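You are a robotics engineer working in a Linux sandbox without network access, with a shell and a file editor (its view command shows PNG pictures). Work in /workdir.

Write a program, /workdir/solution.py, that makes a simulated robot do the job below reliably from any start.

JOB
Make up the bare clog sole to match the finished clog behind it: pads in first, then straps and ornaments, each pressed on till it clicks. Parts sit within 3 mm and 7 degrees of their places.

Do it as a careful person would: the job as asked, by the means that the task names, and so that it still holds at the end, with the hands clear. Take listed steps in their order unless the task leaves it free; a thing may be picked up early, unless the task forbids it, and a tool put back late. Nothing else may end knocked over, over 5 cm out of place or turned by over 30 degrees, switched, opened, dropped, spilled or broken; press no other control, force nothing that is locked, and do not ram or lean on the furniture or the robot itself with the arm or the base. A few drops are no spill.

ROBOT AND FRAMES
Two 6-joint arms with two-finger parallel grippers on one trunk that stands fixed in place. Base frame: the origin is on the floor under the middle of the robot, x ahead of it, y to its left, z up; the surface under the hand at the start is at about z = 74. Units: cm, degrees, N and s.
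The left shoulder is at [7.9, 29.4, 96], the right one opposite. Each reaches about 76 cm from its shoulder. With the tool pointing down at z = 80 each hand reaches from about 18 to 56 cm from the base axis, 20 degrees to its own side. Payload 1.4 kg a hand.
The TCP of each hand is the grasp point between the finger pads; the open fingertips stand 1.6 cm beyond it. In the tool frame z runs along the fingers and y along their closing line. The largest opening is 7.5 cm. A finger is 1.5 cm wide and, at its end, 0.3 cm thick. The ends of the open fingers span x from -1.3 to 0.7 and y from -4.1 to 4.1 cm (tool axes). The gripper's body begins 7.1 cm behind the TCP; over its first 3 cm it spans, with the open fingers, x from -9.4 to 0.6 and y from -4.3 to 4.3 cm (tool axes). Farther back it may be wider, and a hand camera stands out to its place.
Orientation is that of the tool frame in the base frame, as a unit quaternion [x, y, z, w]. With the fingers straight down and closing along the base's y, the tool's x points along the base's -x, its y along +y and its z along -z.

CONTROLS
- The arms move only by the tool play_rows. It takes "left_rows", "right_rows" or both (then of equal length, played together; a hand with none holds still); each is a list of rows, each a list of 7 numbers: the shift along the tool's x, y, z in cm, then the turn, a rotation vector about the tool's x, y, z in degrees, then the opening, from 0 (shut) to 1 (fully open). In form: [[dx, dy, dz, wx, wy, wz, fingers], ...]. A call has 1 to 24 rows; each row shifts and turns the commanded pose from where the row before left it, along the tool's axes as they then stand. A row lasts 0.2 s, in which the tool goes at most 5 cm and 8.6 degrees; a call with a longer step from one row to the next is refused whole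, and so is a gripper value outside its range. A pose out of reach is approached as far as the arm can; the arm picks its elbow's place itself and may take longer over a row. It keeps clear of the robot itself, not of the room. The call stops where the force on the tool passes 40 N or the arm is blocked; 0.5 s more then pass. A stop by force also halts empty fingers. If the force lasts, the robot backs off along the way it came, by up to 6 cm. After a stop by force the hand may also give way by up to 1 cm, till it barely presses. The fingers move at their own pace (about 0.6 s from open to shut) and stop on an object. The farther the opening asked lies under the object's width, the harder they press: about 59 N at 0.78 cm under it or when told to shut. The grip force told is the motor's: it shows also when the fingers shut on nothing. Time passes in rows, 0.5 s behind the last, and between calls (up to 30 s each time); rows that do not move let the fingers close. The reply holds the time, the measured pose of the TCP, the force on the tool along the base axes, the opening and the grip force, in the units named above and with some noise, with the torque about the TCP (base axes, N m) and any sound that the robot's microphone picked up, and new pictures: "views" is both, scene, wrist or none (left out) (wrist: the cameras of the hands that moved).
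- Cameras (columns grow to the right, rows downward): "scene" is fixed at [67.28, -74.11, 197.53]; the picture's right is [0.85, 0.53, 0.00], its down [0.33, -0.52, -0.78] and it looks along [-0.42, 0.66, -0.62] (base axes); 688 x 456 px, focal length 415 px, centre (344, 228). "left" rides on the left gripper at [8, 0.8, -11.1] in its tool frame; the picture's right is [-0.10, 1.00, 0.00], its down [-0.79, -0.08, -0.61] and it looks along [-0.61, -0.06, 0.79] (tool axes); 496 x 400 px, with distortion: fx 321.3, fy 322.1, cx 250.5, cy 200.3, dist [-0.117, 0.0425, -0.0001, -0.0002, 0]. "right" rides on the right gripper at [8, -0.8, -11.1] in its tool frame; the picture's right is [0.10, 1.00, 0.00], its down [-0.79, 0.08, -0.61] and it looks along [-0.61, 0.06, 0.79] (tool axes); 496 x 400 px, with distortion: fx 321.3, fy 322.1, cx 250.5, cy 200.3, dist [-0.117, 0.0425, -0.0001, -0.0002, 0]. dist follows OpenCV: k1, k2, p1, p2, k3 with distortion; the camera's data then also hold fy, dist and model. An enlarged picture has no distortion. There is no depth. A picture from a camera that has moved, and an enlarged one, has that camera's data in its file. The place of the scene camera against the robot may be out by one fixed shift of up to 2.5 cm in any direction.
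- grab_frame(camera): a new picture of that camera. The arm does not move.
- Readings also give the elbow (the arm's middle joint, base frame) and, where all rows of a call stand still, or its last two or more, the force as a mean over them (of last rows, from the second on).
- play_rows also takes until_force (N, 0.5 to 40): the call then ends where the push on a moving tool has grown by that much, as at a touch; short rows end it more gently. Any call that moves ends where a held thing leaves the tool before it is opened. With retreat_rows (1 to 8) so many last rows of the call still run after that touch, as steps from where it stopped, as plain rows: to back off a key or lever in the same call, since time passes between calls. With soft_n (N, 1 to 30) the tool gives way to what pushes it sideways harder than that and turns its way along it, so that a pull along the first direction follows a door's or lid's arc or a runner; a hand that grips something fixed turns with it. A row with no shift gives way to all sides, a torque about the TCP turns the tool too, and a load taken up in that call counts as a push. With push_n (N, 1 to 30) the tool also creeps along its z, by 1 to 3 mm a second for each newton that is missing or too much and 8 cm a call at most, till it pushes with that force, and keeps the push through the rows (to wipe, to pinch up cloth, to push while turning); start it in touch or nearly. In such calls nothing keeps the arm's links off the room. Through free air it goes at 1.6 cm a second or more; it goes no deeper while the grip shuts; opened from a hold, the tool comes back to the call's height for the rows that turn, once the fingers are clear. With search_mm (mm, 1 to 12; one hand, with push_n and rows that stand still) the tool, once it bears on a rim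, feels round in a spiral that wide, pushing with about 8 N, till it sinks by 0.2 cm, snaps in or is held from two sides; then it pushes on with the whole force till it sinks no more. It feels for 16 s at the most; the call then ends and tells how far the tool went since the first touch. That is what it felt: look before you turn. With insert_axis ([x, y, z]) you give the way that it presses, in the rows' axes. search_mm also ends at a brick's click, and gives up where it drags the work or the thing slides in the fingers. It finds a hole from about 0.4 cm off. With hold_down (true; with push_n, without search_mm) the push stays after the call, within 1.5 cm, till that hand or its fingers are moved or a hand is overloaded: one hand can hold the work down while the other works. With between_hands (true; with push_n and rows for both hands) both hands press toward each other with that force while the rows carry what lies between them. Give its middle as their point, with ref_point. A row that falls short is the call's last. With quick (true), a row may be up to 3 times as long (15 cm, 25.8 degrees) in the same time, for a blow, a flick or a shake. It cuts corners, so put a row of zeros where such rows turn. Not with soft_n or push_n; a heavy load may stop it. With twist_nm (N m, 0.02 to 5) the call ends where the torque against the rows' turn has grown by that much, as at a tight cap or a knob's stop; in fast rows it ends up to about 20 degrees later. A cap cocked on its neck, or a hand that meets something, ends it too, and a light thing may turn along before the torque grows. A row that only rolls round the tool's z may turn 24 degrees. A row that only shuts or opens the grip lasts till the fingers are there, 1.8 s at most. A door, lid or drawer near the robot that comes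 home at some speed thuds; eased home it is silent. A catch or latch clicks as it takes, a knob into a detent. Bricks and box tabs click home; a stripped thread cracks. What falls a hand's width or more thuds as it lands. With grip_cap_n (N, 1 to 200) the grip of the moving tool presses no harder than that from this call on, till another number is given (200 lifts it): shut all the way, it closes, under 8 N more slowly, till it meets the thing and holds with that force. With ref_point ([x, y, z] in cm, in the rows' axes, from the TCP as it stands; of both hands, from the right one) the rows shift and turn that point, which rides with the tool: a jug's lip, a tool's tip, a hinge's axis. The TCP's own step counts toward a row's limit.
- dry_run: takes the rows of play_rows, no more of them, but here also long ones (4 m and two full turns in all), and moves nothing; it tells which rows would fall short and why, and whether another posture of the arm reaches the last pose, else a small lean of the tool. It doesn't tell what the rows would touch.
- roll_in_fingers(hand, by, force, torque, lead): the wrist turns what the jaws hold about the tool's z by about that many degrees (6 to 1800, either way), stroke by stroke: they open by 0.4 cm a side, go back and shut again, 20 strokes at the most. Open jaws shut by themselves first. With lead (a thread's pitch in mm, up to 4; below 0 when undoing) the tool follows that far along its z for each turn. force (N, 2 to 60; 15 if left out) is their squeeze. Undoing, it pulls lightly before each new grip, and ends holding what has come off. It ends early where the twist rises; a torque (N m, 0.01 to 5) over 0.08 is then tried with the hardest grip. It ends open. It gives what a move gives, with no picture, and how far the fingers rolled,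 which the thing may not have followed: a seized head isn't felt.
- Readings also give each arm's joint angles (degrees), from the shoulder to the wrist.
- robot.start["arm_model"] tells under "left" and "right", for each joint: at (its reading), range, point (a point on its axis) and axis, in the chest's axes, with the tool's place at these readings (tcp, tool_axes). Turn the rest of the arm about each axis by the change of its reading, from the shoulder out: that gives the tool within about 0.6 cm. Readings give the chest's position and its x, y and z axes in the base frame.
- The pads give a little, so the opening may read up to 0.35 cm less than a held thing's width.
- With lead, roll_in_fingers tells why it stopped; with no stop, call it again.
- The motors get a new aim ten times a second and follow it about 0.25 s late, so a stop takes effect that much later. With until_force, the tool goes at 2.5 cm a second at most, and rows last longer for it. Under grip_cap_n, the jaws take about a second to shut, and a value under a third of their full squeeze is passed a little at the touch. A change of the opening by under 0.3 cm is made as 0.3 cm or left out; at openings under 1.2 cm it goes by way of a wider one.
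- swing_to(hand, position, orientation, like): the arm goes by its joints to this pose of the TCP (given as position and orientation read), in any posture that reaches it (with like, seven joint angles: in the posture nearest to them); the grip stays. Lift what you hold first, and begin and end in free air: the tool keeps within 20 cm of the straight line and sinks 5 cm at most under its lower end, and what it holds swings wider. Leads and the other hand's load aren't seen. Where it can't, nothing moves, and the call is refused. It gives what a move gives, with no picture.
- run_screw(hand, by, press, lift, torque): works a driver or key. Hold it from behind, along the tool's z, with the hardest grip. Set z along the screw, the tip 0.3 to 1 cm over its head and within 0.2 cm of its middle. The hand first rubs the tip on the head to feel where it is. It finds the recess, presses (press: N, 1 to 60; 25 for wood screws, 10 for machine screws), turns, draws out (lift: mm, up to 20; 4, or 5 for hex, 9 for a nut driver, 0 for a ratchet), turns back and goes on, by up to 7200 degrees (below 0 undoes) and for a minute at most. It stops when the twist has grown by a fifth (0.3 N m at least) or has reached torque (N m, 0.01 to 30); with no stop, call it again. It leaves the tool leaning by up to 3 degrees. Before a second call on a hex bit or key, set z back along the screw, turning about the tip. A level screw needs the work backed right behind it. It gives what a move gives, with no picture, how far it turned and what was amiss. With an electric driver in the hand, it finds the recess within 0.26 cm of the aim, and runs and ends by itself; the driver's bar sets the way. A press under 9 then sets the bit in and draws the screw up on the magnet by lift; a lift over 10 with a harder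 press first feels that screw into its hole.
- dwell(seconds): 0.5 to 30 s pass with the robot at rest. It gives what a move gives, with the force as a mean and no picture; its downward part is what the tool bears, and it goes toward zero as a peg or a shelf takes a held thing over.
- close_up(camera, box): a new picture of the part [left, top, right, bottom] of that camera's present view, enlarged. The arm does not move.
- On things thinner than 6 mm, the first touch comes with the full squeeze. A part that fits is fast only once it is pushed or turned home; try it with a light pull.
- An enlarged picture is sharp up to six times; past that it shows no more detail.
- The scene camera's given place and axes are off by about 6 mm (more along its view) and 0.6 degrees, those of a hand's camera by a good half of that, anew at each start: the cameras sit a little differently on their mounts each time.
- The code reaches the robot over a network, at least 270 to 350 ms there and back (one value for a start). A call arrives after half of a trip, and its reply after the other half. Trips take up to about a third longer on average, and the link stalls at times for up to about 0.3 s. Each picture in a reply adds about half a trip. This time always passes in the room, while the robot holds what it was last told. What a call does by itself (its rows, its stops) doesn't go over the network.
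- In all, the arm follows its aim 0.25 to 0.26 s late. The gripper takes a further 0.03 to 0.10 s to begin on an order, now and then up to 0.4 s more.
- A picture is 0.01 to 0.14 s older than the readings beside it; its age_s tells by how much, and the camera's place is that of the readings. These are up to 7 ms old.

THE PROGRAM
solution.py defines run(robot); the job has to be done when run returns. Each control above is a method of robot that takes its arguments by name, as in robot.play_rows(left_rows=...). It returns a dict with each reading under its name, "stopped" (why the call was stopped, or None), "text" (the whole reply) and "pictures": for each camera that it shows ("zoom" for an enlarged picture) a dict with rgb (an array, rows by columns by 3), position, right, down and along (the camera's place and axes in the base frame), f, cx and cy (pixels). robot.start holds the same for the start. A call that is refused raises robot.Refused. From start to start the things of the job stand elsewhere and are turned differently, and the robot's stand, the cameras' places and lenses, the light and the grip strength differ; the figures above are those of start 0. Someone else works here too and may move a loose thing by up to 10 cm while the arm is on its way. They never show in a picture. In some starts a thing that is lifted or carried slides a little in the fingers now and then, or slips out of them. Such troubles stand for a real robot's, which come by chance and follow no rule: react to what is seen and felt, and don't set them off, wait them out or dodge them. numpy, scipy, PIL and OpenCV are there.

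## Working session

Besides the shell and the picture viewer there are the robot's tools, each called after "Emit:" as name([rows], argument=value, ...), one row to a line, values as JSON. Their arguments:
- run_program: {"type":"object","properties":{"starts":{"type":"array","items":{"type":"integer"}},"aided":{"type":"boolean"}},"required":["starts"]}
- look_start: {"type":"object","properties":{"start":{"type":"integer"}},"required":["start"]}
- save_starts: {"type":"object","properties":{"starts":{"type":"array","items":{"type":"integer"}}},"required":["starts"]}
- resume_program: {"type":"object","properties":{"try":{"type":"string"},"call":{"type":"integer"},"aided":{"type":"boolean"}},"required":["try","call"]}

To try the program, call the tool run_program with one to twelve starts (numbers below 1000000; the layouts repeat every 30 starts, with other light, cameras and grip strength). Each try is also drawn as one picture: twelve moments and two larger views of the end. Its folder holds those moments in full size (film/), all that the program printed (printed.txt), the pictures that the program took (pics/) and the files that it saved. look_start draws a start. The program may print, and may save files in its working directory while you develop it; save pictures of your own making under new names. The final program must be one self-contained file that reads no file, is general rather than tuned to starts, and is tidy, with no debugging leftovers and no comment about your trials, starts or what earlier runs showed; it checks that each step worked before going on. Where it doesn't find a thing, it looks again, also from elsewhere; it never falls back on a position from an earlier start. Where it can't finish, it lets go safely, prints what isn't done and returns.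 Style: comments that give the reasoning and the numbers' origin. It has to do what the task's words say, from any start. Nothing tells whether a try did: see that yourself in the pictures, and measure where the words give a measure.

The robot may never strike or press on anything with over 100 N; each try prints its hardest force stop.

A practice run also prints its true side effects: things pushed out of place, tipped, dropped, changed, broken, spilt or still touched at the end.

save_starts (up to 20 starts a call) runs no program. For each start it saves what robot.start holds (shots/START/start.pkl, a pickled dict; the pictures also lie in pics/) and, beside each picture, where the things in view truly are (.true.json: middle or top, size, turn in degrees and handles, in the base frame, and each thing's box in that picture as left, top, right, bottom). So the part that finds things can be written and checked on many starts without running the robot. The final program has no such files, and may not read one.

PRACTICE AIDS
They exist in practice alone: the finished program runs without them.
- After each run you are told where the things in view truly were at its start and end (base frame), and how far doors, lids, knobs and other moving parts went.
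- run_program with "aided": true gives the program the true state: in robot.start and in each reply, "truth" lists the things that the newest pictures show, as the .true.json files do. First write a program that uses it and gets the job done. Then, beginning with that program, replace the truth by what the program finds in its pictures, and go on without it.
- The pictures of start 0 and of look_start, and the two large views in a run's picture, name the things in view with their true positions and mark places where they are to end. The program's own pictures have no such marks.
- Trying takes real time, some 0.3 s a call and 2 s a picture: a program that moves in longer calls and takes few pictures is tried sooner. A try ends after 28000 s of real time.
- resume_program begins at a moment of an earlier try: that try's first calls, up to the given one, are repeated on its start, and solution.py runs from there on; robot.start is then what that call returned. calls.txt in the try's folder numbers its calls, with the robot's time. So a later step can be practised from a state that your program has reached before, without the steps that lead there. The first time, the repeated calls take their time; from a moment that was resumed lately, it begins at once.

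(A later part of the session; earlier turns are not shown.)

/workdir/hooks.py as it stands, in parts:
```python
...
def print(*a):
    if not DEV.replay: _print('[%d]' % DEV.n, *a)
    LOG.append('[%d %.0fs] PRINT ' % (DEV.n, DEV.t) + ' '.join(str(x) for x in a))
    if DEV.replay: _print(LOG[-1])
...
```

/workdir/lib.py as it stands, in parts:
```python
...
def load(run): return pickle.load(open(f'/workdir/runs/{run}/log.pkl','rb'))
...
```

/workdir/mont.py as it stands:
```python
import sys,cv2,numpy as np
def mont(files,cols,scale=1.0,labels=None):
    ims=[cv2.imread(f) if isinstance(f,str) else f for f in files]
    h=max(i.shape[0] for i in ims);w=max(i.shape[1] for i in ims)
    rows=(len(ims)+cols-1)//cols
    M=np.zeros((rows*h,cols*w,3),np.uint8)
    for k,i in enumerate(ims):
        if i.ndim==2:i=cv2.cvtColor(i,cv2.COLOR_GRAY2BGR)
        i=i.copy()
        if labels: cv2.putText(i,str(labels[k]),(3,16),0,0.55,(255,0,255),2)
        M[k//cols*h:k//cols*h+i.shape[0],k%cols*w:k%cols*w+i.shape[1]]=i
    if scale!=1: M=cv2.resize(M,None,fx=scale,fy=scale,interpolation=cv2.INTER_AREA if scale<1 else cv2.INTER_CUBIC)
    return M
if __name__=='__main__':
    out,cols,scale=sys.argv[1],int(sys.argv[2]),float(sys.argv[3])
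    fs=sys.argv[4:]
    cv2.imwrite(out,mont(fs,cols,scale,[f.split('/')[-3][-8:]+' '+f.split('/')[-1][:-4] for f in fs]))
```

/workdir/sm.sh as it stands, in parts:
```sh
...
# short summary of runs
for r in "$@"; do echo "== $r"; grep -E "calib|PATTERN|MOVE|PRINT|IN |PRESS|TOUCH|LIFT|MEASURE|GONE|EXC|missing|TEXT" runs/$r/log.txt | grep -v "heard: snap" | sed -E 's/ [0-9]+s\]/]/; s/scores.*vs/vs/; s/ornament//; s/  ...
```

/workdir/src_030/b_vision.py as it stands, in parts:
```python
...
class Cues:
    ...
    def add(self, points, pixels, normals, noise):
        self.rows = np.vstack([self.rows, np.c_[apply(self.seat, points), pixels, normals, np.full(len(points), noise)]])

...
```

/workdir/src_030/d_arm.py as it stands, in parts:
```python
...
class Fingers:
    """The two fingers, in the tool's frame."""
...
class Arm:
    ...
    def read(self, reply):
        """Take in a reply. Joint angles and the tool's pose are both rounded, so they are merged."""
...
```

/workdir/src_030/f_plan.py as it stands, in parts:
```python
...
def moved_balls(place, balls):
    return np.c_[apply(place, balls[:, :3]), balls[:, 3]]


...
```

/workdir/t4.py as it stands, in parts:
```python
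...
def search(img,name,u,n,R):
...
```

```bash
cd /workdir && python3 - <<'E'
import pickle,numpy as np
np.set_printoptions(suppress=True,precision=1,linewidth=200)
R=pickle.load(open('runs/030_start51/replies.pkl','rb'))
print(R[339][2]['text'][:420]); print(R[339][2]['stopped'])
S=np.load('/tmp/lead_030_start51.npy')
for s in S[(S[:,0]>=336)&(S[:,0]<=358)]: print(int(s[0]),s[1:7],s[13:19].round(0),s[19])
for s in S[(S[:,0]>=385)&(S[:,0]<=404)]: print(int(s[0]),s[1:7],s[13:19].round(0),s[19])
R=pickle.load(open('runs/030_start35/replies.pkl','rb'))
print(R[254][2]['text'][:420]);print(R[658][2]['text'][:420])
E
```

```text
time_s: 527.6
left_position: [61.16, 25.57, 78.07]
left_orientation: [-0.661, 0.734, -0.102, 0.117]
left_wrist_force: [3.4, 0.6, 0.6]
left_wrist_torque: [-0.07, -0.03, 0.0]
left_grip_width: 0.0
left_finger_force: 0.1
left_joint angles: [0.2, 58.5, 0.0, 65.4, 38.1, 90.4, 84.2]
left_elbow: [30.5, 29.89, 109.82]
right_position: [25.95, -40.39, 96.88]
right_orientation: [0.03, 0.999, -0.006, 0.007]
right_wrist_force: [0.
stopped in row 2 (left hand): the force on the tool passed its limit at 52 N (the readings are from after the stop); the commanded pose is now the measured one
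336 [-0.2  1.4  0.1 -0.3  0.4  0.1] [ 0. 58. 65. 39. 90. 84.] 3.2
337 [-0.2  2.6  0.7  1.3  1.1 -0.1] [ 0. 58. 65. 39. 90. 84.] 5.6
338 [-0.2  3.7  1.5  2.7  1.9 -0.4] [ 0. 58. 65. 39. 90. 84.] 9.4
339 [0. 0. 0. 0. 0. 0.] [ 0. 58. 65. 38. 90. 84.] 0.6
340 [-0.3 -1.6  1.  -1.1 -0.5 -0.3] [ 0. 54. 69. 41. 90. 84.] -1.7
341 [-0.6 -1.1  1.1 -0.7 -0.7 -0.7] [-0. 45. 72. 48. 90. 84.] -0.5
342 [ 0.4 -3.5  6.5 -3.9  0.3 -0.3] [ 3. 60. 32. 78. 92. 45.] 1.9
343 [ 0.4 -3.4  5.5 -3.7  0.3 -0.3] [ 3. 59. 33. 78. 92. 45.] 1.4
345 [ 0.3 -0.4 -0.2 -1.2  0.3 -0.4] [ 10.  62.  38.  70.  94. -73.] -0.7
346 [ 0.3 -0.6  0.7 -1.4  0.2 -0.4] [ 10.  62.  37.  70.  94. -73.] -0.6
348 [-0.3 -1.   0.4 -1.2  0.1  0.4] [-3. 51. 65. 31. 98.  4.] 0.2
349 [-0.3 -1.   0.4 -1.2  0.1  0.4] [-3. 51. 65. 31. 98.  4.] 0.0
351 [-0.4 -1.9  2.  -3.2 -1.2 -0.3] [-4. 75. 33. 41. 97.  3.] -0.6
352 [-0.4 -1.9  1.8 -2.5 -1.1 -0.2] [-4. 75. 33. 41. 97.  3.] -1.2
354 [ 0.   1.  -1.4 -0.1 -0.8  0.5] [-4. 79. 29. 38. 97.  4.] -2.0
355 [ 0.  -1.9  2.9 -3.1 -0.4  0.3] [-4. 81. 26. 41. 97.  4.] -0.2
356 [ 0.   1.3 -2.5  0.8 -0.5  0.3] [-4. 78. 31. 37. 97.  4.] 0.2
357 [ 0.   0.   0.6 -1.2 -0.3  0.2] [-4. 78. 30. 38. 97.  4.] 0.8
358 [ 0.2 -0.3  2.2 -2.3 -0.5  0.1] [-4. 79. 29. 39. 97.  4.] 0.4
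385 [ 0.1  0.6 -1.2  0.  -0.   0.2] [-4. 76. 35. 35. 97.  4.] 0.1
386 [ 0.1  0.4 -0.8 -0.1 -0.1  0.2] [-4. 76. 35. 35. 97.  4.] 0.6
387 [ 0.2 -0.6 -2.7 -0.  -0.3  0.5] [-4. 80. 24. 45. 97.  4.] -1.1
388 [ 0.2 -1.5  0.1 -0.9 -0.3  0.5] [-4. 81. 21. 46. 97.  4.] -1.7
390 [0. 0. 0. 0. 0. 0.] [-2. 39. 72. 34. 98.  5.] -1.0
391 [ 0.1 -4.5  6.3 -4.  -0.2 -0.4] [13. 55. 34. 82. 92. -3.] 0.1
392 [ 0.1 -4.5  6.3 -4.  -0.2 -0.4] [13. 55. 34. 82. 92. -3.] 0.2
393 [-0.4 -1.7  0.6 -2.  -0.6 -0.5] [ -0.   8. 122.  24.  69. -23.] -0.3
394 [-0.4 -1.7  0.6 -2.  -0.6 -0.5] [ -0.   8. 122.  24.  69. -23.] -1.3
395 [ 0.  -1.   0.5 -2.3  0.4  0. ] [  7.  30. 116.   5.  74. -17.] -0.3
396 [-0.  -1.   0.5 -2.3  0.4  0. ] [  7.  30. 116.   5.  74. -17.] 0.8
397 [-0.6 -0.2  1.3 -2.7 -0.5 -0.5] [  7.  33. 116.   2.  73. -17.] 1.0
398 [-0.6 -0.1  1.1 -2.2 -0.4 -0.5] [  7.  33. 116.   1.  73. -17.] 2.5
399 [-0.5  0.3  0.9 -1.9 -0.1 -0.5] [  7.  33. 117.   1.  73. -17.] 4.1
400 [-0.3  0.   0.6 -0.7 -0.1 -0.3] [  7.  33. 117.   1.  73. -17.] 2.2
401 [-0.3  0.   0.6 -0.7 -0.1 -0.3] [  7.  33. 117.   1.  73. -17.] 0.2
402 [-0.7 -1.8  1.1 -0.9 -0.8 -0.6] [  6.  28. 119.   5.  72. -18.] -1.5
403 [-0.7 -0.8  1.2 -1.6 -1.1 -0.8] [  1.  12. 123.  20.  70. -23.] -0.2
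404 [-0.1 -1.2  0.9 -1.4  0.6 -0.1] [ 10.  17. 112.  29.  82. -20.] -0.8
time_s: 449.6
left_position: [26.23, 40.85, 97.02]
left_orientation: [-0.022, 1.0, -0.004, -0.006]
left_wrist_force: [-1.6, -1.3, -0.9]
left_wrist_torque: [0.01, -0.06, -0.04]
left_grip_width: 1.97
left_finger_force: 0.0
left_joint angles: [-24.3, 0.3, 0.0, 106.6, 73.8, 89.8, -21.8]
left_elbow: [7.99, 30.9, 122.4]
right_position: [20.58, 18.45, 80.35]
right_orientation: [-0.609, 0.687, 0.277, 0.283]
right_wrist_force
time_s: 1034.4
left_position: [26.13, 41.02, 97.28]
left_orientation: [-0.023, 1.0, -0.001, 0.0]
left_wrist_force: [0.6, -0.1, 1.0]
left_wrist_torque: [-0.04, -0.01, 0.01]
left_grip_width: 0.48
left_finger_force: 0.1
left_joint angles: [-24.6, -0.5, 0.0, 106.7, 73.8, 89.9, -22.1]
left_elbow: [7.61, 30.7, 122.41]
right_position: [23.46, -16.41, 76.83]
right_orientation: [-0.26, 0.964, 0.017, 0.062]
right_wrist_force: 
```

```bash
cd /workdir && cat x12.py && python3 - <<'E'
import pickle
D=pickle.load(open('runs/032_start16/dry.pkl','rb'))
print(len(D))
seen=set()
for d in D:
    s=str([x for x in d if isinstance(x,(str,dict))])
    k=s[:25]
    if k not in seen and len(seen)<4: seen.add(k); print(s[:700]); print()
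E
```

```text
def run(robot):
    job = Job(robot); arm = job.left; out = []
    job.busy = [job.right]; job.use(arm)
    job.travel(arm, arm.solve(shift(34, 12, 95) @ turn(z=-30) @ DOWN), 3)
    here = arm.chain(arm.aim)[0]; rng = np.random.default_rng(1)
    for n in range(420):
        y, z, yaw, tilt = rng.uniform(-25, 52), rng.choice([76, 80, 85, 90, 96]), rng.uniform(-110, 110), rng.choice([-16, 0, 0, 16, 30, 46])
        opening = rng.choice([0.05, 0.45, 0.9])
        b = arm.bearing((20, y))
        R = turn(z=b) @ turn(z=yaw) @ turn(y=-tilt) @ DOWN if n % 2 else turn(z=b) @ turn(y=-tilt) @ turn(z=yaw) @ DOWN
        poses = [shift(x, y, z) @ R for x in np.arange(35, 12, -1.0)]
        poses = [shift(36, y, 95) @ R] + poses
        rows = [[*map(float, unstep(inv(a) @ b)), float(opening)] for a, b in zip([here] + poses, poses)]
        try: r = robot.dry_run(left_rows=rows)
        except robot.Refused as e: r = {'text': 'REFUSED ' + str(e)}
        out.append((poses, opening, r['text']))
        if n < 3: _print(r['text'][:1200])
    pickle.dump(out, open('dry.pkl', 'wb'))
420
['every row is in reach']

['left hand would fall short: row 1, 2 (row 1: joint 4 at its end (1 is at the shoulder); short by 0.7 cm and 2.0 degrees; another posture of the arm reaches the last pose)']

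["left hand would fall short: row 11, 12, 13, 14, 15, 16, 17, 18, 19, 20, 21, 22, 23, 24 (row 11: the arm would meet the robot's body; short by 0.4 cm and 0.0 degrees; no clear posture reaches the last pose from here)"]
```

```bash
cd /workdir && cat t66.py; echo ----; cat t67.py; cat lib.py
```

```text
exec(open('/workdir/lib.py').read())
import re,collections
D=pickle.load(open('runs/032_start16/dry.pkl','rb'))
class Rb: start=pickle.load(open('shots/16/start.pkl','rb'))
a=Arm(Rb,'left')
print(collections.Counter(re.sub(r'[\d.]+','N',re.sub(r'row [\d, ]+','',t))[:150] for _,_,t in D).most_common(12))
print([t for _,_,t in D if 'body' in t][:4])
rows=[]
for poses,op,t in D:
    m=re.search(r"\(row (\d+): the arm would meet the robot's body; short by ([\d.]+) cm and ([\d.]+)",t)
    if not m or int(m.group(1))<3: continue
    k=int(m.group(1))-1; T=shift(x=float(m.group(2)))@poses[k]
    q=a.solve(poses[1],None,-30)
    for P in poses[2:k]+[T]:
        if q is not None: q=a.solve(P,q,-30)
    if q is None: continue
    tool,pts,_=a.links(q); cam=apply(tool,CAMERA_AT); up=unit(pts[2]-pts[1]); c=cam-pts[1]
    rows.append((tool,pts,q,op,cam,np.linalg.norm(c-up*np.clip(c@up,-6,26))))
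pickle.dump(rows,open('dryrows.pkl','wb'))
import matplotlib; matplotlib.use('Agg'); import matplotlib.pyplot as plt
fig,ax=plt.subplots(2,4,figsize=(20,11))
for j,(nm,f) in enumerate((('tcp',lambda r:r[0][:3,3]),('cam',lambda r:r[4]),('q4 axis',lambda r:r[1][3]),('back',lambda r:apply(r[0],(-8,0,-8))))):
    P=np.array([f(r) for r in rows]); s=ax[0,j].scatter(P[:,1],P[:,0],c=P[:,2],cmap='jet'); ax[0,j].set_title(nm); plt.colorbar(s); ax[0,j].grid()
    s=ax[1,j].scatter(P[:,0],P[:,2],c=P[:,1],cmap='jet'); plt.colorbar(s); ax[1,j].grid()
plt.tight_layout(); plt.savefig('v/a.png',dpi=70); print(len(rows))
----
exec(open('/workdir/lib.py').read())
rows=pickle.load(open('dryrows.pkl','rb'))
def panel(u,v,c,ur,vr,title):
    im=np.full((440,500,3),255,np.uint8)
    X=lambda a:int((a-ur[0])/(ur[1]-ur[0])*500); Y=lambda a:int(440-(a-vr[0])/(vr[1]-vr[0])*440)
    for a in range(ur[0],ur[1],10): cv2.line(im,(X(a),0),(X(a),440),(220,)*3); cv2.putText(im,str(a),(X(a),435),0,.4,(0,0,0))
    for a in range(vr[0],vr[1],5): cv2.line(im,(0,Y(a)),(500,Y(a)),(220,)*3); cv2.putText(im,str(a),(0,Y(a)),0,.4,(0,0,0))
    col=cv2.applyColorMap(((c-c.min())/np.ptp(c)*255).astype(np.uint8)[None],cv2.COLORMAP_JET)[0]
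    for a,b,k in zip(u,v,col): cv2.circle(im,(X(a),Y(b)),4,tuple(map(int,k)),-1)
    cv2.putText(im,title+' col %.0f..%.0f'%(c.min(),c.max()),(40,15),0,.5,(0,0,0)); return im
A=[];B=[]
for nm,f in (('tcp',lambda r:r[0][:3,3]),('cam',lambda r:r[4]),('wrist',lambda r:r[1][3])):
    P=np.array([f(r) for r in rows]); A.append(panel(P[:,1],P[:,0],P[:,2],(-40,70),(0,40),nm+' x over y')); B.append(panel(P[:,0],P[:,2],P[:,1],(0,40),(70,125),nm+' z over x'))
cv2.imwrite('v/a.png',np.vstack([np.hstack(A),np.hstack(B)])); print(len(rows))
import glob as _g
for _f in sorted(_g.glob('/workdir/src/*.py')): exec(compile(open(_f).read(),_f,'exec'),globals())
import pickle,json,time,sys
from mont import mont
np.set_printoptions(suppress=True,linewidth=200,precision=3)
def load(run): return pickle.load(open(f'/workdir/runs/{run}/log.pkl','rb'))
def camT(p): return pose(nearest_rotation(np.array([p['right'],p['down'],p['along']]).T),p['position'])
def bgr(i): return np.ascontiguousarray(np.clip(i[...,::-1],0,255).astype(np.uint8))
def overlay(view,model,M,hidden=None,im=None,reach=2):
    im=bgr(view.rgb) if im is None else im; c=Cues(view,view.blank() if hidden is None else hidden,reach); model.look_for(c,M)
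    if len(c.rows):
        R=c.rows; u=view.project(apply(M,R[:,:3])); miss=abs(((u-R[:,3:5])*R[:,5:7]).sum(1))
        for q,m in zip(u,miss): cv2.circle(im,(int(q[0]*16),int(q[1]*16)),14,(0,255,0) if m<1.3 else (255,0,255),-1,cv2.LINE_AA,4)
    return im
```

```bash
cd /workdir && cat > t70.py <<'E'
exec(open('/workdir/lib.py').read())
rows=pickle.load(open('dryrows.pkl','rb'))
np.set_printoptions(suppress=True,precision=1,linewidth=200)
def sd(p,b):
    out=np.maximum(np.array([-30,-p[1],p[2]])-b[:,:3],b[:,:3]-np.array([p[0],p[1],p[3]]))
    return np.linalg.norm(np.maximum(out,0),axis=1)+np.minimum(out.max(1),0)-b[:,3]
for name,fn in (('actual',lambda r:r[3]*7.5),('open',lambda r:7.5),('3',lambda r:3.0)):
    B=[moved_balls(r[0],Fingers(fn(r)).balls) for r in rows]
    f=lambda p:np.array([sd(p,b).min()-p[4] for b in B])
    res=least_squares(f,[14,42,78,84,2],loss='cauchy',f_scale=.3); m=f(res.x)
    print(name,res.x,np.percentile(m,[0,2,5,10,25,50,60,70,75,80,90,95]), (abs(m)<.5).mean())
    if name=='actual':
        for i in np.argsort(m):
            r=rows[i]
            if 0.7<m[i]<4: print('  %.1f'%m[i],'op',r[3],'ball',Fingers(r[3]*7.5).balls[sd(res.x,B[i]).argmin()],'q',r[2].round(0),'tcp',r[0][:3,3],'camgap %.1f'%r[5])
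print(len(rows))
E
python3 t70.py
```

```text
actual [13.7 41.4 80.4 85.5  2.6] [-2.7 -1.9 -1.9 -1.5 -0.7  0.   0.2  0.5  1.1  1.3  3.   6.3] 0.41379310344827586
  0.8 op 0.05 ball [-3.9 -0.9 -2.8  0.7] q [ 56.  -5. 141.  45.  90. -52.] tcp [19.3 16.8 85. ] camgap 15.2
  0.9 op 0.05 ball [ 0.3 -0.5  1.3  0.3] q [  7.   0. 141.  53.  96. -21.] tcp [18.3 31.8 85. ] camgap 7.4
  0.9 op 0.05 ball [-1.   2.9 -8.6  1.6] q [ -2.  -9. 159.  31.  90.  77.] tcp [20.5 26.2 80. ] camgap 15.9
  1.0 op 0.05 ball [-0.1 -0.9 -2.8  0.7] q [ 60. -10. 147.  13.  91.   8.] tcp [18.9  6.6 85. ] camgap 10.4
  1.1 op 0.05 ball [-7.8 -2.9 -8.6  1.6] q [ 38.   2. 148.  30.  90. -80.] tcp [24.2 21.5 80. ] camgap 20.8
  1.1 op 0.45 ball [-7.8 -2.9 -8.6  1.6] q [  56.   33.  115.   35.   74. -100.] tcp [24.8  1.8 76. ] camgap 36.1
  1.1 op 0.05 ball [ 0.3 -0.5  1.3  0.3] q [  6. -36. 147.  69.  90. -74.] tcp [16.6 33.1 90. ] camgap 15.1
  1.1 op 0.05 ball [-1.   2.9 -8.6  1.6] q [ 31.  -0. 151.  30.  90.  88.] tcp [19.9 16.3 80. ] camgap 21.1
  1.1 op 0.05 ball [-5.3 -1.2 -4.4  1. ] q [ 45.  12. 143.   9.  46. -68.] tcp [19.6  4.6 80. ] camgap 24.9
  1.1 op 0.05 ball [0.3 0.5 1.3 0.3] q [ 21. -38. 147.  69. 106.  84.] tcp [16.6 26.3 90. ] camgap 13.9
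  1.1 op 0.45 ball [-6.7 -3.1 -6.   1.4] q [ 51.  24. 123.  50.  89. -86.] tcp [24.5 13.7 80. ] camgap 27.8
  1.2 op 0.45 ball [  8.7   0.  -12.    1.7] q [ 38. -34. 160.  29. 108.  33.] tcp [21.4 21.5 85. ] camgap 5.6
  1.3 op 0.05 ball [-0.8  1.6 -6.   1.4] q [-29.  -0. 151.  30.  90.  -7.] tcp [18.8 37.7 80. ] camgap 4.6
  1.3 op 0.05 ball [-7.8 -2.9 -8.6  1.6] q [ 60.  26. 116.  38.  90. -88.] tcp [26.4  3.3 80. ] camgap 32.3
  1.3 op 0.45 ball [-7.8 -2.9 -8.6  1.6] q [ 56.  20. 125.  35.  90. -89.] tcp [26.3  7.4 80. ] camgap 30.4
  1.3 op 0.05 ball [ 0.2 -0.6 -1.3  0.4] q [ 46.  -7. 142.  45.  90. -22.] tcp [18.6 19.4 85. ] camgap 8.0
  1.3 op 0.05 ball [ 0.2 -0.6 -1.3  0.4] q [ 65.  22. 108.  49.  90.   1.] tcp [18.6  2.6 85. ] camgap 17.6
  1.3 op 0.05 ball [ 0.2  0.6 -1.3  0.4] q [-35. -12. 147.  46.  90.  25.] tcp [18.6 36.5 85. ] camgap 6.9
  1.3 op 0.05 ball [-0.8  1.6 -6.   1.4] q [-10.  -5. 155.  30.  90.  29.] tcp [19.4 30.1 80. ] camgap 7.2
  1.4 op 0.05 ball [ 0.3 -0.5  1.3  0.3] q [ 69. -46. 154.  45. 104. -22.] tcp [16.6 17.9 90. ] camgap 6.0
  1.4 op 0.05 ball [-0.1  0.9 -2.8  0.7] q [-14. -23. 153.  50.  90.  63.] tcp [18.8 29.1 85. ] camgap 13.2
  1.8 op 0.05 ball [ 0.3 -0.5  1.3  0.3] q [  6. -49. 152.  61.  96. -55.] tcp [17.5 34.2 90. ] camgap 12.0
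  1.8 op 0.05 ball [  8.7   0.  -12.    1.7] q [ 17. -44. 164.  30.  95. -23.] tcp [22.4 28.2 85. ] camgap 5.9
  2.0 op 0.05 ball [0.3 0.5 1.3 0.3] q [ 16. -21. 140.  61.  90.  20.] tcp [17.8 25.1 90. ] camgap 6.3
  2.0 op 0.45 ball [-1.9  2.1 -0.3  0.4] q [-58. -59. 160.  54.  73.  62.] tcp [19.7 35.6 90. ] camgap 13.1
  2.1 op 0.9 ball [ 0.3 -3.7  1.3  0.3] q [ 26. -55. 161.  33.  68. -23.] tcp [20.2 17.9 90. ] camgap 3.3
  2.2 op 0.9 ball [ 0.2  3.8 -0.3  0.4] q [ -6. -10. 145.  45.  90.  22.] tcp [20.9 29.8 85. ] camgap 7.0
  2.2 op 0.05 ball [  8.7   0.  -12.    1.7] q [ 46. -44. 159.  20. 100.  10.] tcp [23.  15.6 90. ] camgap 2.3
  2.2 op 0.9 ball [  8.7   0.  -12.    1.7] q [ 18. -45. 160.  20.  97.   7.] tcp [27.6 24.4 90. ] camgap 1.9
  2.2 op 0.45 ball [  8.7   0.  -12.    1.7] q [ 55. -39. 153.  68. 136.  92.] tcp [18.9 27.  90. ] camgap 7.3
  2.3 op 0.45 ball [ 0.3 -2.   0.6  0.3] q [ 22. -59. 156.  55. 102. -28.] tcp [19.1 30.7 90. ] camgap 7.1
  2.4 op 0.45 ball [-0.1 -2.4 -2.8  0.7] q [ 40. -15. 148.  31.  89.  -2.] tcp [21.1 17.4 85. ] camgap 5.3
  2.5 op 0.05 ball [-1.9  0.6 -0.3  0.4] q [-86. -66. 167.  45.  57.  45.] tcp [18.3 40.9 90. ] camgap 10.3
  2.6 op 0.45 ball [ 0.2 -2.1 -0.3  0.4] q [ 14. -10. 145.  45.  90. -14.] tcp [20.5 27.5 85. ] camgap 5.4
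  2.8 op 0.45 ball [  8.7   0.  -12.    1.7] q [ 14. -59. 163.  31.  95. -20.] tcp [24.9 28.  90. ] camgap 5.0
  2.9 op 0.05 ball [-0.1 -0.9 -2.8  0.7] q [-69. -14. 147.  32.  85.   2.] tcp [14.4 47.9 85. ] camgap 5.7
  3.0 op 0.05 ball [-1.3 -0.5  0.6  0.3] q [ 42. -50. 154.  62.  98. -80.] tcp [19.3 26.8 90. ] camgap 15.8
  3.5 op 0.05 ball [-5.3  1.2 -4.4  1. ] q [-57. -70. 169.  38.  72.  70.] tcp [22.4 38.6 90. ] camgap 13.5
open [10.4 38.4 80.1 82.1  5.6] [-1.7 -1.5 -1.3 -1.2 -0.6  0.2  0.4  0.9  1.1  1.6  3.6  6.8] 0.3448275862068966
3 [14.4 41.7 80.4 85.4  2.1] [-1.8 -1.2 -1.1 -0.7 -0.2  0.   0.2  0.3  0.6  1.1  3.   6.7] 0.6009852216748769
203
```

```bash
cd /workdir && cat > t71.py <<'E'
exec(open('/workdir/lib.py').read())
import re
rows=pickle.load(open('dryrows.pkl','rb'))
np.set_printoptions(suppress=True,precision=1,linewidth=200)
rows=[r for r in rows if r[5]>6.5 and r[2][1]>-35]
print(len(rows))
def balls(p):
    s=np.linspace(0,1,5)[:,None]
    a=np.array([p[0],0,p[1],p[2]]); b=np.array([p[3],0,p[4],p[5]])
    return np.vstack([a+(b-a)*s,[(-4.4,0,-14,p[7])],[(8.7,0,-12,p[6])]])
def sd(p,b):
    out=np.maximum(np.array([-30,-p[8],p[9]])-b[:,:3],b[:,:3]-np.array([13,p[8],p[10]]))
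    return np.linalg.norm(np.maximum(out,0),axis=1)+np.minimum(out.max(1),0)-b[:,3]
f=lambda p:np.array([sd(p,moved_balls(r[0],balls(p))).min() for r in rows])
p0=np.array([-1,0,5,-4.4,-8.6,8,5,7,41,80.4,85.5])
res=least_squares(lambda p:np.r_[f(p),(p-p0)*.05],p0,loss='cauchy',f_scale=.3); m=f(res.x)
print(res.x,np.percentile(m,[0,2,5,10,25,50,75,80,90,95,100]), (abs(m)<.5).mean())
print(np.bincount([sd(res.x,moved_balls(r[0],balls(res.x))).argmin() for r in rows]))
for i in np.argsort(m):
    r=rows[i]
    if m[i]>.6: print('  %.1f'%m[i],'op',r[3],'ball',sd(res.x,moved_balls(r[0],balls(res.x))).argmin(),'q',r[2].round(0),'tcp',r[0][:3,3],'camgap %.1f'%r[5])
E
python3 t71.py
```

```text
155
[ 0.   1.4  5.4 -4.2 -8.7  9.4  4.9  7.3 39.9 80.3 83.7] [-1.4 -1.  -0.8 -0.6 -0.3  0.   0.4  0.5  0.8  1.6  6.1] 0.632258064516129
[16 24 13 12 40  1 49]
  0.6 op 0.05 ball 3 q [ 31.  -0. 151.  30.  90.  88.] tcp [19.9 16.3 80. ] camgap 21.1
  0.6 op 0.45 ball 4 q [-46.  15. 148.  18.  90.  39.] tcp [20.8 41.4 76. ] camgap 14.1
  0.6 op 0.05 ball 2 q [-10.  -5. 155.  30.  90.  29.] tcp [19.4 30.1 80. ] camgap 7.2
  0.7 op 0.9 ball 3 q [ -5. -18. 165.  18.  95. -44.] tcp [20.8 35.7 80. ] camgap 9.6
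  0.7 op 0.9 ball 6 q [ 53.  10. 137.  38. 105. 108.] tcp [20.9 11.1 80. ] camgap 28.5
  0.7 op 0.45 ball 3 q [-37.   2. 148.  30.  90.  24.] tcp [20.1 38.3 80. ] camgap 8.3
  0.7 op 0.45 ball 2 q [-37.   2. 148.  30.  90.  20.] tcp [20.  38.5 80. ] camgap 7.8
  0.7 op 0.45 ball 6 q [-30.  -7. 169. -17. 121.  36.] tcp [22.1 46.8 80. ] camgap 13.0
  0.7 op 0.9 ball 6 q [ 36.   5. 152.  13. 135.  76.] tcp [29.1 24.2 80. ] camgap 20.7
  0.9 op 0.9 ball 6 q [ 41.  38. 141. -42.  72.  83.] tcp [29.2 -2.9 76. ] camgap 30.8
  0.9 op 0.45 ball 6 q [-65.  13. 150.   1.  87.  33.] tcp [19.  50.1 76. ] camgap 15.3
  1.0 op 0.9 ball 4 q [  65.   19.  138.  -23.   87. -110.] tcp [27.2 -8.9 85. ] camgap 36.3
  1.0 op 0.05 ball 6 q [ -0.   6. 163.  -4.  84.  61.] tcp [25.2 24.5 76. ] camgap 16.0
  1.1 op 0.45 ball 6 q [  1.  11. 154.  -0.  85.  41.] tcp [28.1 25.1 76. ] camgap 15.3
  1.1 op 0.45 ball 4 q [  56.   33.  115.   35.   74. -100.] tcp [24.8  1.8 76. ] camgap 36.1
  1.2 op 0.05 ball 4 q [ 38.   2. 148.  30.  90. -80.] tcp [24.2 21.5 80. ] camgap 20.8
  1.5 op 0.05 ball 4 q [ 64.  15. 141. -22.  87. -96.] tcp [27.4 -6.3 85. ] camgap 34.4
  1.6 op 0.45 ball 4 q [ 51.  24. 123.  50.  89. -86.] tcp [24.5 13.7 80. ] camgap 27.8
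  1.6 op 0.9 ball 4 q [ 62.  30. 110.  40.  90. -70.] tcp [25.6  1.8 80. ] camgap 29.8
  1.7 op 0.05 ball 4 q [ 60.  26. 116.  38.  90. -88.] tcp [26.4  3.3 80. ] camgap 32.3
  1.7 op 0.45 ball 4 q [ 56.  20. 125.  35.  90. -89.] tcp [26.3  7.4 80. ] camgap 30.4
  2.4 op 0.9 ball 0 q [ -6. -10. 145.  45.  90.  22.] tcp [20.9 29.8 85. ] camgap 7.0
  5.6 op 0.9 ball 0 q [ -2. -19. 129.  85.  95. -17.] tcp [14.1 33.  96. ] camgap 7.1
  5.7 op 0.45 ball 0 q [-28. -20. 129.  87.  95.  50.] tcp [14.8 32.4 96. ] camgap 12.9
  6.1 op 0.45 ball 0 q [ 91.   6. 107.  55. 135.  74.] tcp [14. -3. 96.] camgap 28.2
```

```bash
cd /workdir && for r in 50 52 39; do echo == $r; grep -n -B7 -A3 -E "no longer free|don't agree" runs/030_start$r/log.txt | grep -v " off \[" | cut -c1-175 | head -26; done; grep -h PRESS runs/02[3-9]*/log.txt runs/030*/log.txt | grep CLICK | python3 -c "
import sys,re,numpy as np
v=[max(eval(re.search(r'PRESS (\[.*?\])',l).group(1)) or [0]) for l in sys.stdin]
print(len(v),np.bincount(np.array(v).clip(0)))"
```

```text
== 50
92-[282 459s] MEASURE round pad [-0.04  0.03 -0.03 -0.42  0.01 -1.27] score 0.90 vs truth [-0.04  0.19  0.03] yaw -82.6/97.0 tilt 0
93-[282 459s] MOVE yellow strap [56.32 23.38] lean 90 left tilt 46 width 0.4 carry to [32. 20.] lean 6
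94-[285 465s]   confirm yellow strap [56.06 23.45 74.92] lean 90 vs truth [-0.2   0.17 -0.09] yaw 152.6/-93.0 tilt 90
95-[288 470s]   confirm yellow strap [56.11 23.44 74.93] lean 91 vs truth [-0.16  0.2  -0.03] yaw -89.0/-93.0 tilt 90
96-[293 477s]   settle True steps 4 [-0.07  0.   -0.08  0.23 -0.14 -0.14]
97-[294 479s]   gripped gap 0.35 of 0.40
98-[297 482s]   held gap 0.35 [ 0.09 -0.11 -0.14 -3.85 -2.1  -0.35] score 0.79 vs truth [-0.14  0.27 -0.02] yaw -49.6/144.0 tilt 92
99:[300 491s] PRINT The yellow strap: the way down is no longer free.
100-[302 496s] find_sole [44.81 11.14 77.35] -82.6
101-[316 516s]   touch_down True load 3.6 
102-[316 516s]   let go, load 3.6 gap 0.35
== 52
162-[409 648s]   settle True steps 1 [-0.1   0.16 -0.08  0.18  0.13 -0.02]
163-[410 650s]   gripped gap 0.32 of 0.40
164-[413 653s]   held gap 0.32 [ 0.01 -0.   -0.16  0.08  1.01 -0.98] score 0.99 vs truth [ 0.09 -0.18 -0.01] yaw -121.6/119.0 tilt 90
165-[425 674s]   touch_down True load 3.4 
166-[425 674s]   let go, load 3.4 gap 0.32
167-[428 680s] MOVE blue strap [35.84 27.93] lean 90 right tilt 46 width 0.4 carry to [36. -4.] lean 6
168-[433 696s]   confirm blue strap [36.03 28.7  75.09] lean 91 vs truth [0.36 0.16 0.2 ] yaw 82.0/-48.0 tilt 90
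169:[433 696s] PRINT The blue strap: the way down is no longer free.
170-[437 708s] find_sole [48.03 15.66 77.4 ] -85.5
171-[437 708s] MOVE blue strap [36.07 28.53] lean 90 right tilt 46 width 0.4 carry to [40. -8.] lean 6
172-[441 720s]   confirm blue strap [36.19 28.6  75.27] lean 91 vs truth [0.42 0.26 0.27] yaw 78.3/-48.0 tilt 90
== 39
1-[3 8s] find_sole [39.91  7.51 77.51] 11.1
2-[38 85s] calib miss 0.41 n 14 scores [1.0, 1.0, 0.97, 0.97, 1.0, 1.0, 0.99, 1.0, 1.0, 0.99, 0.98, 0.96, 0.99, 0.99] fing [0.91, 0.93] vs truth [ 0.09 -0.34  0.  ] yaw 10.4/1
3-[38 85s]     left [-0.6   0.2  -0.05 -1.1  -0.47 -1.12] [-0.38 -0.66  0.12] [ 0.01 -0.13  0.04  0.15  0.08  0.41]
4-[38 85s]     right [-0.74  0.76 -0.1  -4.36 -0.2   4.24] [-1.86 -0.66  0.58] [ 0.02 -0.1  -0.7  -0.15  0.09  0.09]
5:[38 85s] PRINT The calibration: the pictures don't agree.
6-[41 98s] find_sole [40.29  6.71 77.46] 10.2
7-[76 174s] calib miss 0.33 n 14 scores [1.0, 0.99, 0.98, 0.98, 1.0, 0.99, 0.99, 1.0, 1.0, 0.99, 0.98, 0.98, 0.98, 0.95] fing [0.91, 0.91] vs truth [ 0.21 -0.31  0.  ] yaw 10.
8-[76 174s]     left [-0.75  0.17 -0.14 -0.93 -0.48 -1.2 ] [-0.33 -0.72  0.07] [ 0.03 -0.15  0.04  0.08  0.02  0.45]
133 [ 0  0  1  0  2  3  6  9  9  7 11 11  5  7  6  7  6 13  7  7  7  5  2  2]
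```

```bash
cd /workdir && python3 - <<'E'
import glob,re,numpy as np
out=[]
for f in sorted(glob.glob('runs/02[6-9]*/log.txt')+glob.glob('runs/030*/log.txt')):
    part=None;g=None;first=None;mx=(0,0)
    for l in open(f):
        m=re.search(r'MOVE (\w+ \w+)',l)
        if m:
            if part and 'ornament' in part and first is not None: out.append((mx,f[5:16],part))
            part=m.group(1);g=None;first=None;mx=(0,0)
        m=re.search(r'gripped gap ([\d.]+)',l)
        if m: g=float(m.group(1))
        m=re.search(r'held gap ([\d.]+) \[(.*?)\]',l)
        if m and g:
            v=np.array(m.group(2).split(),float)
            if first is None: first=v
            mx=(max(mx[0],abs(float(m.group(1))-g)),max(mx[1],np.linalg.norm((v-first)[:2])))
    if part and 'ornament' in part and first is not None: out.append((mx,f[5:16],part))
print(len(out))
for o in sorted(out,key=lambda o:-o[0][0])[:6]: print(np.round(o[0],2),o[1:])
print()
for o in sorted(out,key=lambda o:-o[0][1])[:8]: print(np.round(o[0],2),o[1:])
E
cat tp.py
```

```text
65
[0.09 0.11] ('029_start45', 'brass ornament')
[0.09 0.48] ('030_start52', 'brass ornament')
[0.07 0.02] ('030_start39', 'brass ornament')
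[0.05 0.01] ('030_start51', 'brass ornament')
[0.04 0.03] ('028_start25', 'brass ornament')
[0.04 0.03] ('029_start36', 'brass ornament')

[0.   0.49] ('029_start38', 'brass ornament')
[0.09 0.48] ('030_start52', 'brass ornament')
[0.04 0.12] ('030_start50', 'brass ornament')
[0.09 0.11] ('029_start45', 'brass ornament')
[0.04 0.1 ] ('030_start56', 'brass ornament')
[0.   0.08] ('028_start13', 'brass ornament')
[0.   0.05] ('030_start39', 'flower ornament')
[0.   0.04] ('030_start48', 'brass ornament')
"""offline planner test on the 30 true layouts"""
from lib import *
class Rb: pass
def layout(n):
    s=pickle.load(open(f'shots/{n}/start.pkl','rb')); r=Rb(); r.start=s
    arms=[Arm(r,'left'),Arm(r,'right')]; b=Bench(); T={}
    for f in sorted(_g.glob(f'shots/{n}/pics/*.true.json')):
        d=json.load(open(f)); d=d if isinstance(d,list) else d.get('things',d.get('truth'))
        for t in d: T[(t['name'],tuple(t['centre']))]=t
    T=list(T.values()); get=lambda nm:[t for t in T if t['name']==nm]
    t=(get('bare clog sole')+[dict(centre=[45,15],yaw=-90)])[0]; b.sole.put(shift(*t['centre'][:2],77.4)@turn(z=t['yaw']))
    t=(get('finished clog')+get('pattern riser')+[dict(centre=[57.8+5*np.ceil((t['centre'][0]+18.5-57.8)/5)+5*(n in(9,11,29,22,15,18,24,13,19,25)),.5+5*round((t['centre'][1]-.5)/5)],yaw=-90)])[0]; c=shift(*t['centre'][:2],81.4)@turn(z=t['yaw']); half=np.array(RISER)/2
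    b.pattern=[Block(c,(-half[0],-half[1],-7.4),(half[0],half[1],0)),Block(c,(-0.5,-4.5,0),(10.2,4.5,6.4))]; b.ceiling=83.6
    brass=get('brass ornament')
    for p in b.parts:
        L=[brass.pop()] if p.name.startswith('brass') and brass else get(p.name.replace(' pad',' clog pad').replace(' strap',' clog strap')) if not p.name.startswith('brass') else []
        if not L: continue
        t=L[0]
        p.pose=shift(*t['centre'][:2],74)@turn(z=t['yaw'])
        if t['tilt']>45: p.pose=p.pose@shift(x=-(p.height+.55)/2)@LYING
    br=b.ornaments[:2]
    for i,st in enumerate(b.straps):
        o=b.ornaments[2] if i==1 else br.pop(); o.strap,o.seat=st,st.seat@shift(z=st.height)
    cells=np.moveaxis(np.indices(b.mat.shape),0,-1)+WORK_AREA[0]+.5
    b.mat=(cells[...,0]>b.sole.pose[0,3]-22)&(cells[...,0]<76)&(cells[...,1]>b.sole.pose[1,3]-30)&(cells[...,1]<b.sole.pose[1,3]+32)
    b.mat_outline=cv2.convexHull(cells[b.mat].astype(np.float32))
    return arms,b
import glob as _g
if __name__=='__main__':
  for n in map(int,sys.argv[1:] or range(30)):
    arms,b=layout(n); P=Planner(arms,b); out=[]; t0=time.time()
    for p in b.parts:
        if p.pose is None: out.append('?'); continue
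        s=p.name[:2]+':'
        for _ in range(4):
            try: m=P.next_move(p)
            except Setback as e: s+='FAIL'; break
            m.home=m.kind=='seat'; to=b.sole.pose@m.to if m.home else m.to; q=m.arm.solve(to@m.grasp.tool)
            s+='%s%.0f'%(('drag%s'%m.to[:2,3].round() if m.kind=='drag' else '')+m.arm.side[0].upper(),180-lean(p.pose@m.grasp.tool))+('(%.0f)'%q[2] if m.home else '>')
            if m.home: break
            p.pose=m.to if not 3<lean(m.to)<20 else m.to@inv(P.NEARLY_UP)
        p.seated=True; b.sole.put(b.sole.pose); out.append(s)
    print(n,'sole',b.sole.pose[:2,3].round(),round(heading(b.sole.pose)),' '.join(out),'%.0fs'%(time.time()-t0))
```

```bash
cd /workdir && grep -h "calib miss" runs/02[6-9]*/log.txt runs/030*/log.txt | awk '{print $5}' | sort -n | tr '\n' ' '; echo; cat t63.py; python3 t63.py 030_start39 2>&1 | tail -18 | cut -c1-150
```

```text
0.10 0.10 0.11 0.12 0.12 0.12 0.12 0.12 0.12 0.12 0.12 0.13 0.13 0.13 0.13 0.15 0.16 0.18 0.19 0.23 0.24 0.28 0.28 0.30 0.31 0.33 0.36 0.38 0.41 
import io,contextlib,sys
run_,b=sys.argv[1],int(sys.argv[2]); sys.argv=['x']
src=open('replay.py').read().split("if __name__")[0]; exec(src)
S=[]
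def aft(r,arms,sightings,ff):
    for shot,fit in sightings:
        S.append('%s %s q %s'%(shot.arm.side[0],unstep(inv(r[0])@shot.camera@fit.pose),shot.joints))
hook(globals(),'calibrate',aft)
def aft2(r,arm,*x,**k):
    S.append('      %d %s q %s raw %s aim-q %s'%(DEV.n,sys._getframe(2).f_code.co_name[:5],arm.q,np.array(r[arm.side+'_joint angles'])[JOINTS]-arm.q,(arm.aim-arm.q)))
hook(Arm,'play',aft2)
with contextlib.redirect_stdout(io.StringIO()): replay(run_,b)
_print('\n'.join(S))
Traceback (most recent call last):
  File "/workdir/t63.py", line 2, in <module>
    run_,b=sys.argv[1],int(sys.argv[2]); sys.argv=['x']
                           ~~~~~~~~^^^
IndexError: list index out of range
```

```bash
cd /workdir && python3 t63.py 030_start39 80 2>&1 | grep -v "^   " | cut -c1-130; grep -A2 "calib miss 0.[34]" runs/02[6-9]*/log.txt runs/030*/log.txt | sed -E 's/scores.*vs/vs/' | cut -c1-170
```

```text
l [ 0.    0.02  0.03 -0.53  0.32 -0.24] q [33.13 37.03 67.81 74.86 90.02 -0.15]
l [-0.    0.08  0.01 -0.01  0.61 -0.04] q [30.51 19.44 94.86 55.74 89.21 46.83]
l [0.02 0.   0.03 0.02 0.57 0.24] q [ 49.46  -6.86 122.21  43.33 108.53  90.41]
l [ 0.01 -0.15  0.15 -0.29  0.52  0.06] q [ 63.93  -6.03 123.9   47.08 122.5   41.48]
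l [-0.02  0.11 -0.39  0.35 -0.03  0.22] q [  5.22  -1.65 122.9   41.64  58.51 -38.78]
l [-0.04 -0.08 -0.16 -0.27  0.01 -0.03] q [ 19.65   1.4  112.59  50.2   73.5  -89.22]
l [ 0.03 -0.01  0.03 -0.64  0.26 -0.23] q [ 34.11  31.56  65.08  83.74  90.21 -44.76]
r [ 0.1  -0.01  0.04  0.22  0.08  0.12] q [47.94 50.66 44.2  77.77 89.29 -0.35]
r [-0.    0.   -0.06  0.31 -0.08  0.09] q [ 48.37  41.99  62.56  65.63  90.52 -47.97]
r [ 0.02  0.   -0.16  0.13 -0.05 -0.03] q [ 34.72  13.82 102.38  41.54  73.27 -86.25]
r [-0.01 -0.01 -0.15  0.09  0.01  0.09] q [ 26.33  21.3   92.02  54.07  63.58 -32.34]
r [-0.08  0.05  0.16  0.04  0.11 -0.07] q [ 66.36  22.76  92.08  50.33 115.69  28.63]
r [ 0.02 -0.01  0.06 -0.19  0.16 -0.18] q [ 56.11  19.79  91.37  51.58 105.22  85.76]
r [-0.05 -0.02  0.05  0.15  0.66 -0.02] q [44.67 36.85 59.96 75.76 89.86 44.47]
l [ 0.03  0.05  0.11 -0.61  0.27 -0.3 ] q [33.54 39.27 64.09 77.33 90.25  0.14]
l [-0.01  0.09 -0.01 -0.04  0.53 -0.11] q [30.46 20.92 92.9  57.25 89.5  46.9 ]
l [-0.01 -0.03  0.06  0.    0.51  0.18] q [ 48.61  -6.45 121.72  43.73 108.02  89.33]
l [ 0.03 -0.19  0.15 -0.21  0.45  0.04] q [ 63.88  -6.45 123.58  47.04 122.41  40.46]
l [-0.04  0.06 -0.32  0.27 -0.1   0.27] q [  6.29  -0.71 121.77  42.95  59.03 -38.03]
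l [-0.05 -0.06 -0.16 -0.4   0.09  0.07] q [ 19.83   2.65 110.7   51.85  74.13 -88.83]
l [ 0.05  0.01 -0.02 -0.51  0.24 -0.23] q [ 34.2   18.34  84.49  70.68  90.63 -44.45]
r [ 0.04 -0.1   0.02  0.17  0.05  0.01] q [46.12 29.87 72.93 65.05 89.18 -5.74]
r [ 0.02  0.05 -0.01  0.4   0.02  0.15] q [ 48.9   48.39  50.78  75.02  90.62 -52.99]
r [ 0.01  0.   -0.16  0.14 -0.04  0.03] q [ 36.02  18.64  95.23  47.35  73.61 -90.46]
r [-0.02 -0.01 -0.19  0.09 -0.08 -0.01] q [ 24.57  16.9  100.7   45.77  60.38 -37.56]
r [-0.05  0.04  0.06 -0.02  0.26 -0.07] q [ 64.98  16.75 104.36  39.4  117.77  22.36]
r [ 0.04 -0.    0.09 -0.12  0.11 -0.16] q [ 56.04  22.61  87.06  56.42 104.79  78.71]
r [-0.05 -0.01  0.05  0.1   0.4   0.08] q [45.36 28.18 74.8  65.45 89.38 38.44]
runs/029_start36/log.txt:[38 82s] calib miss 0.31 n 14 vs truth [0.04 0.11 0.  ] yaw -103.2/-104.0 tilt 0
runs/029_start36/log.txt-[38 82s]     left [-0.75  0.58  0.17  2.22  0.62  0.73] [ 0.6  -0.53  0.2 ] [ 0.21  0.2  -0.1  -0.37  0.03  0.19]
runs/029_start36/log.txt-[38 82s]     right [-0.62  0.79 -0.26  1.46 -0.32 -1.4 ] [ 0.22  0.1  -0.01] [-0.   -0.04 -0.62 -0.15  0.32  0.17]
--
runs/029_start37/log.txt:[42 94s] calib miss 0.30 n 14 vs truth [ 0.09 -0.5   0.  ] yaw -112.4/-112.0 tilt 0
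runs/029_start37/log.txt-[42 94s]     left [-0.51  1.19 -1.78  4.89 -0.72 -1.72] [ 1.07 -0.56 -0.35] [ 0.2  -0.04 -0.56 -0.48 -0.06 -0.03]
runs/029_start37/log.txt-[42 94s]     right [-0.46  0.77 -0.1  -1.03  0.87 -3.86] [-0.8   0.12  0.41] [-0.17 -0.09  0.09 -0.07  0.47  0.01]
--
runs/029_start38/log.txt:[38 83s] calib miss 0.38 n 14 vs truth [0.09 0.3  0.  ] yaw -89.6/-90.0 tilt 0
runs/029_start38/log.txt-[38 83s]     left [-0.3   0.4   0.09  2.07  0.1  -0.35] [0.88 0.01 0.12] [ 0.5  -0.04  0.27  0.25 -0.04 -0.04]
runs/029_start38/log.txt-[38 83s]     right [-0.33  1.64 -0.55  0.63  0.67 -6.01] [-0.25  0.43  0.59] [ 0.19 -0.45 -0.65  0.16  0.01 -0.31]
--
runs/029_start40/log.txt:[38 84s] calib miss 0.36 n 14 vs truth [-0.07 -0.17  0.  ] yaw -81.1/-81.0 tilt 0
runs/029_start40/log.txt-[38 84s]     left [-0.52  0.5  -0.01  3.45  1.03  2.28] [ 1.02 -0.64 -0.02] [-0.46  0.07 -0.46 -0.39 -0.32  0.04]
runs/029_start40/log.txt-[38 84s]     right [-0.5   1.13 -0.15 -0.1   0.77 -2.16] [-0.59 -0.02  0.45] [-0.05  0.09  0.17  0.02  0.1  -0.11]
--
runs/030_start39/log.txt:[38 85s] calib miss 0.41 n 14 vs truth [ 0.09 -0.34  0.  ] yaw 10.4/11.0 tilt 0
runs/030_start39/log.txt-[38 85s]     left [-0.6   0.2  -0.05 -1.1  -0.47 -1.12] [-0.38 -0.66  0.12] [ 0.01 -0.13  0.04  0.15  0.08  0.41]
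runs/030_start39/log.txt-[38 85s]     right [-0.74  0.76 -0.1  -4.36 -0.2   4.24] [-1.86 -0.66  0.58] [ 0.02 -0.1  -0.7  -0.15  0.09  0.09]
--
runs/030_start39/log.txt:[76 174s] calib miss 0.33 n 14 vs truth [ 0.21 -0.31  0.  ] yaw 10.4/11.0 tilt 0
runs/030_start39/log.txt-[76 174s]     left [-0.75  0.17 -0.14 -0.93 -0.48 -1.2 ] [-0.33 -0.72  0.07] [ 0.03 -0.15  0.04  0.08  0.02  0.45]
runs/030_start39/log.txt-[76 174s]     right [-0.94  0.51 -0.37 -3.87 -0.23  4.07] [-1.8  -0.5   0.29] [-0.02 -0.09 -0.7  -0.14  0.23  0.12]
```

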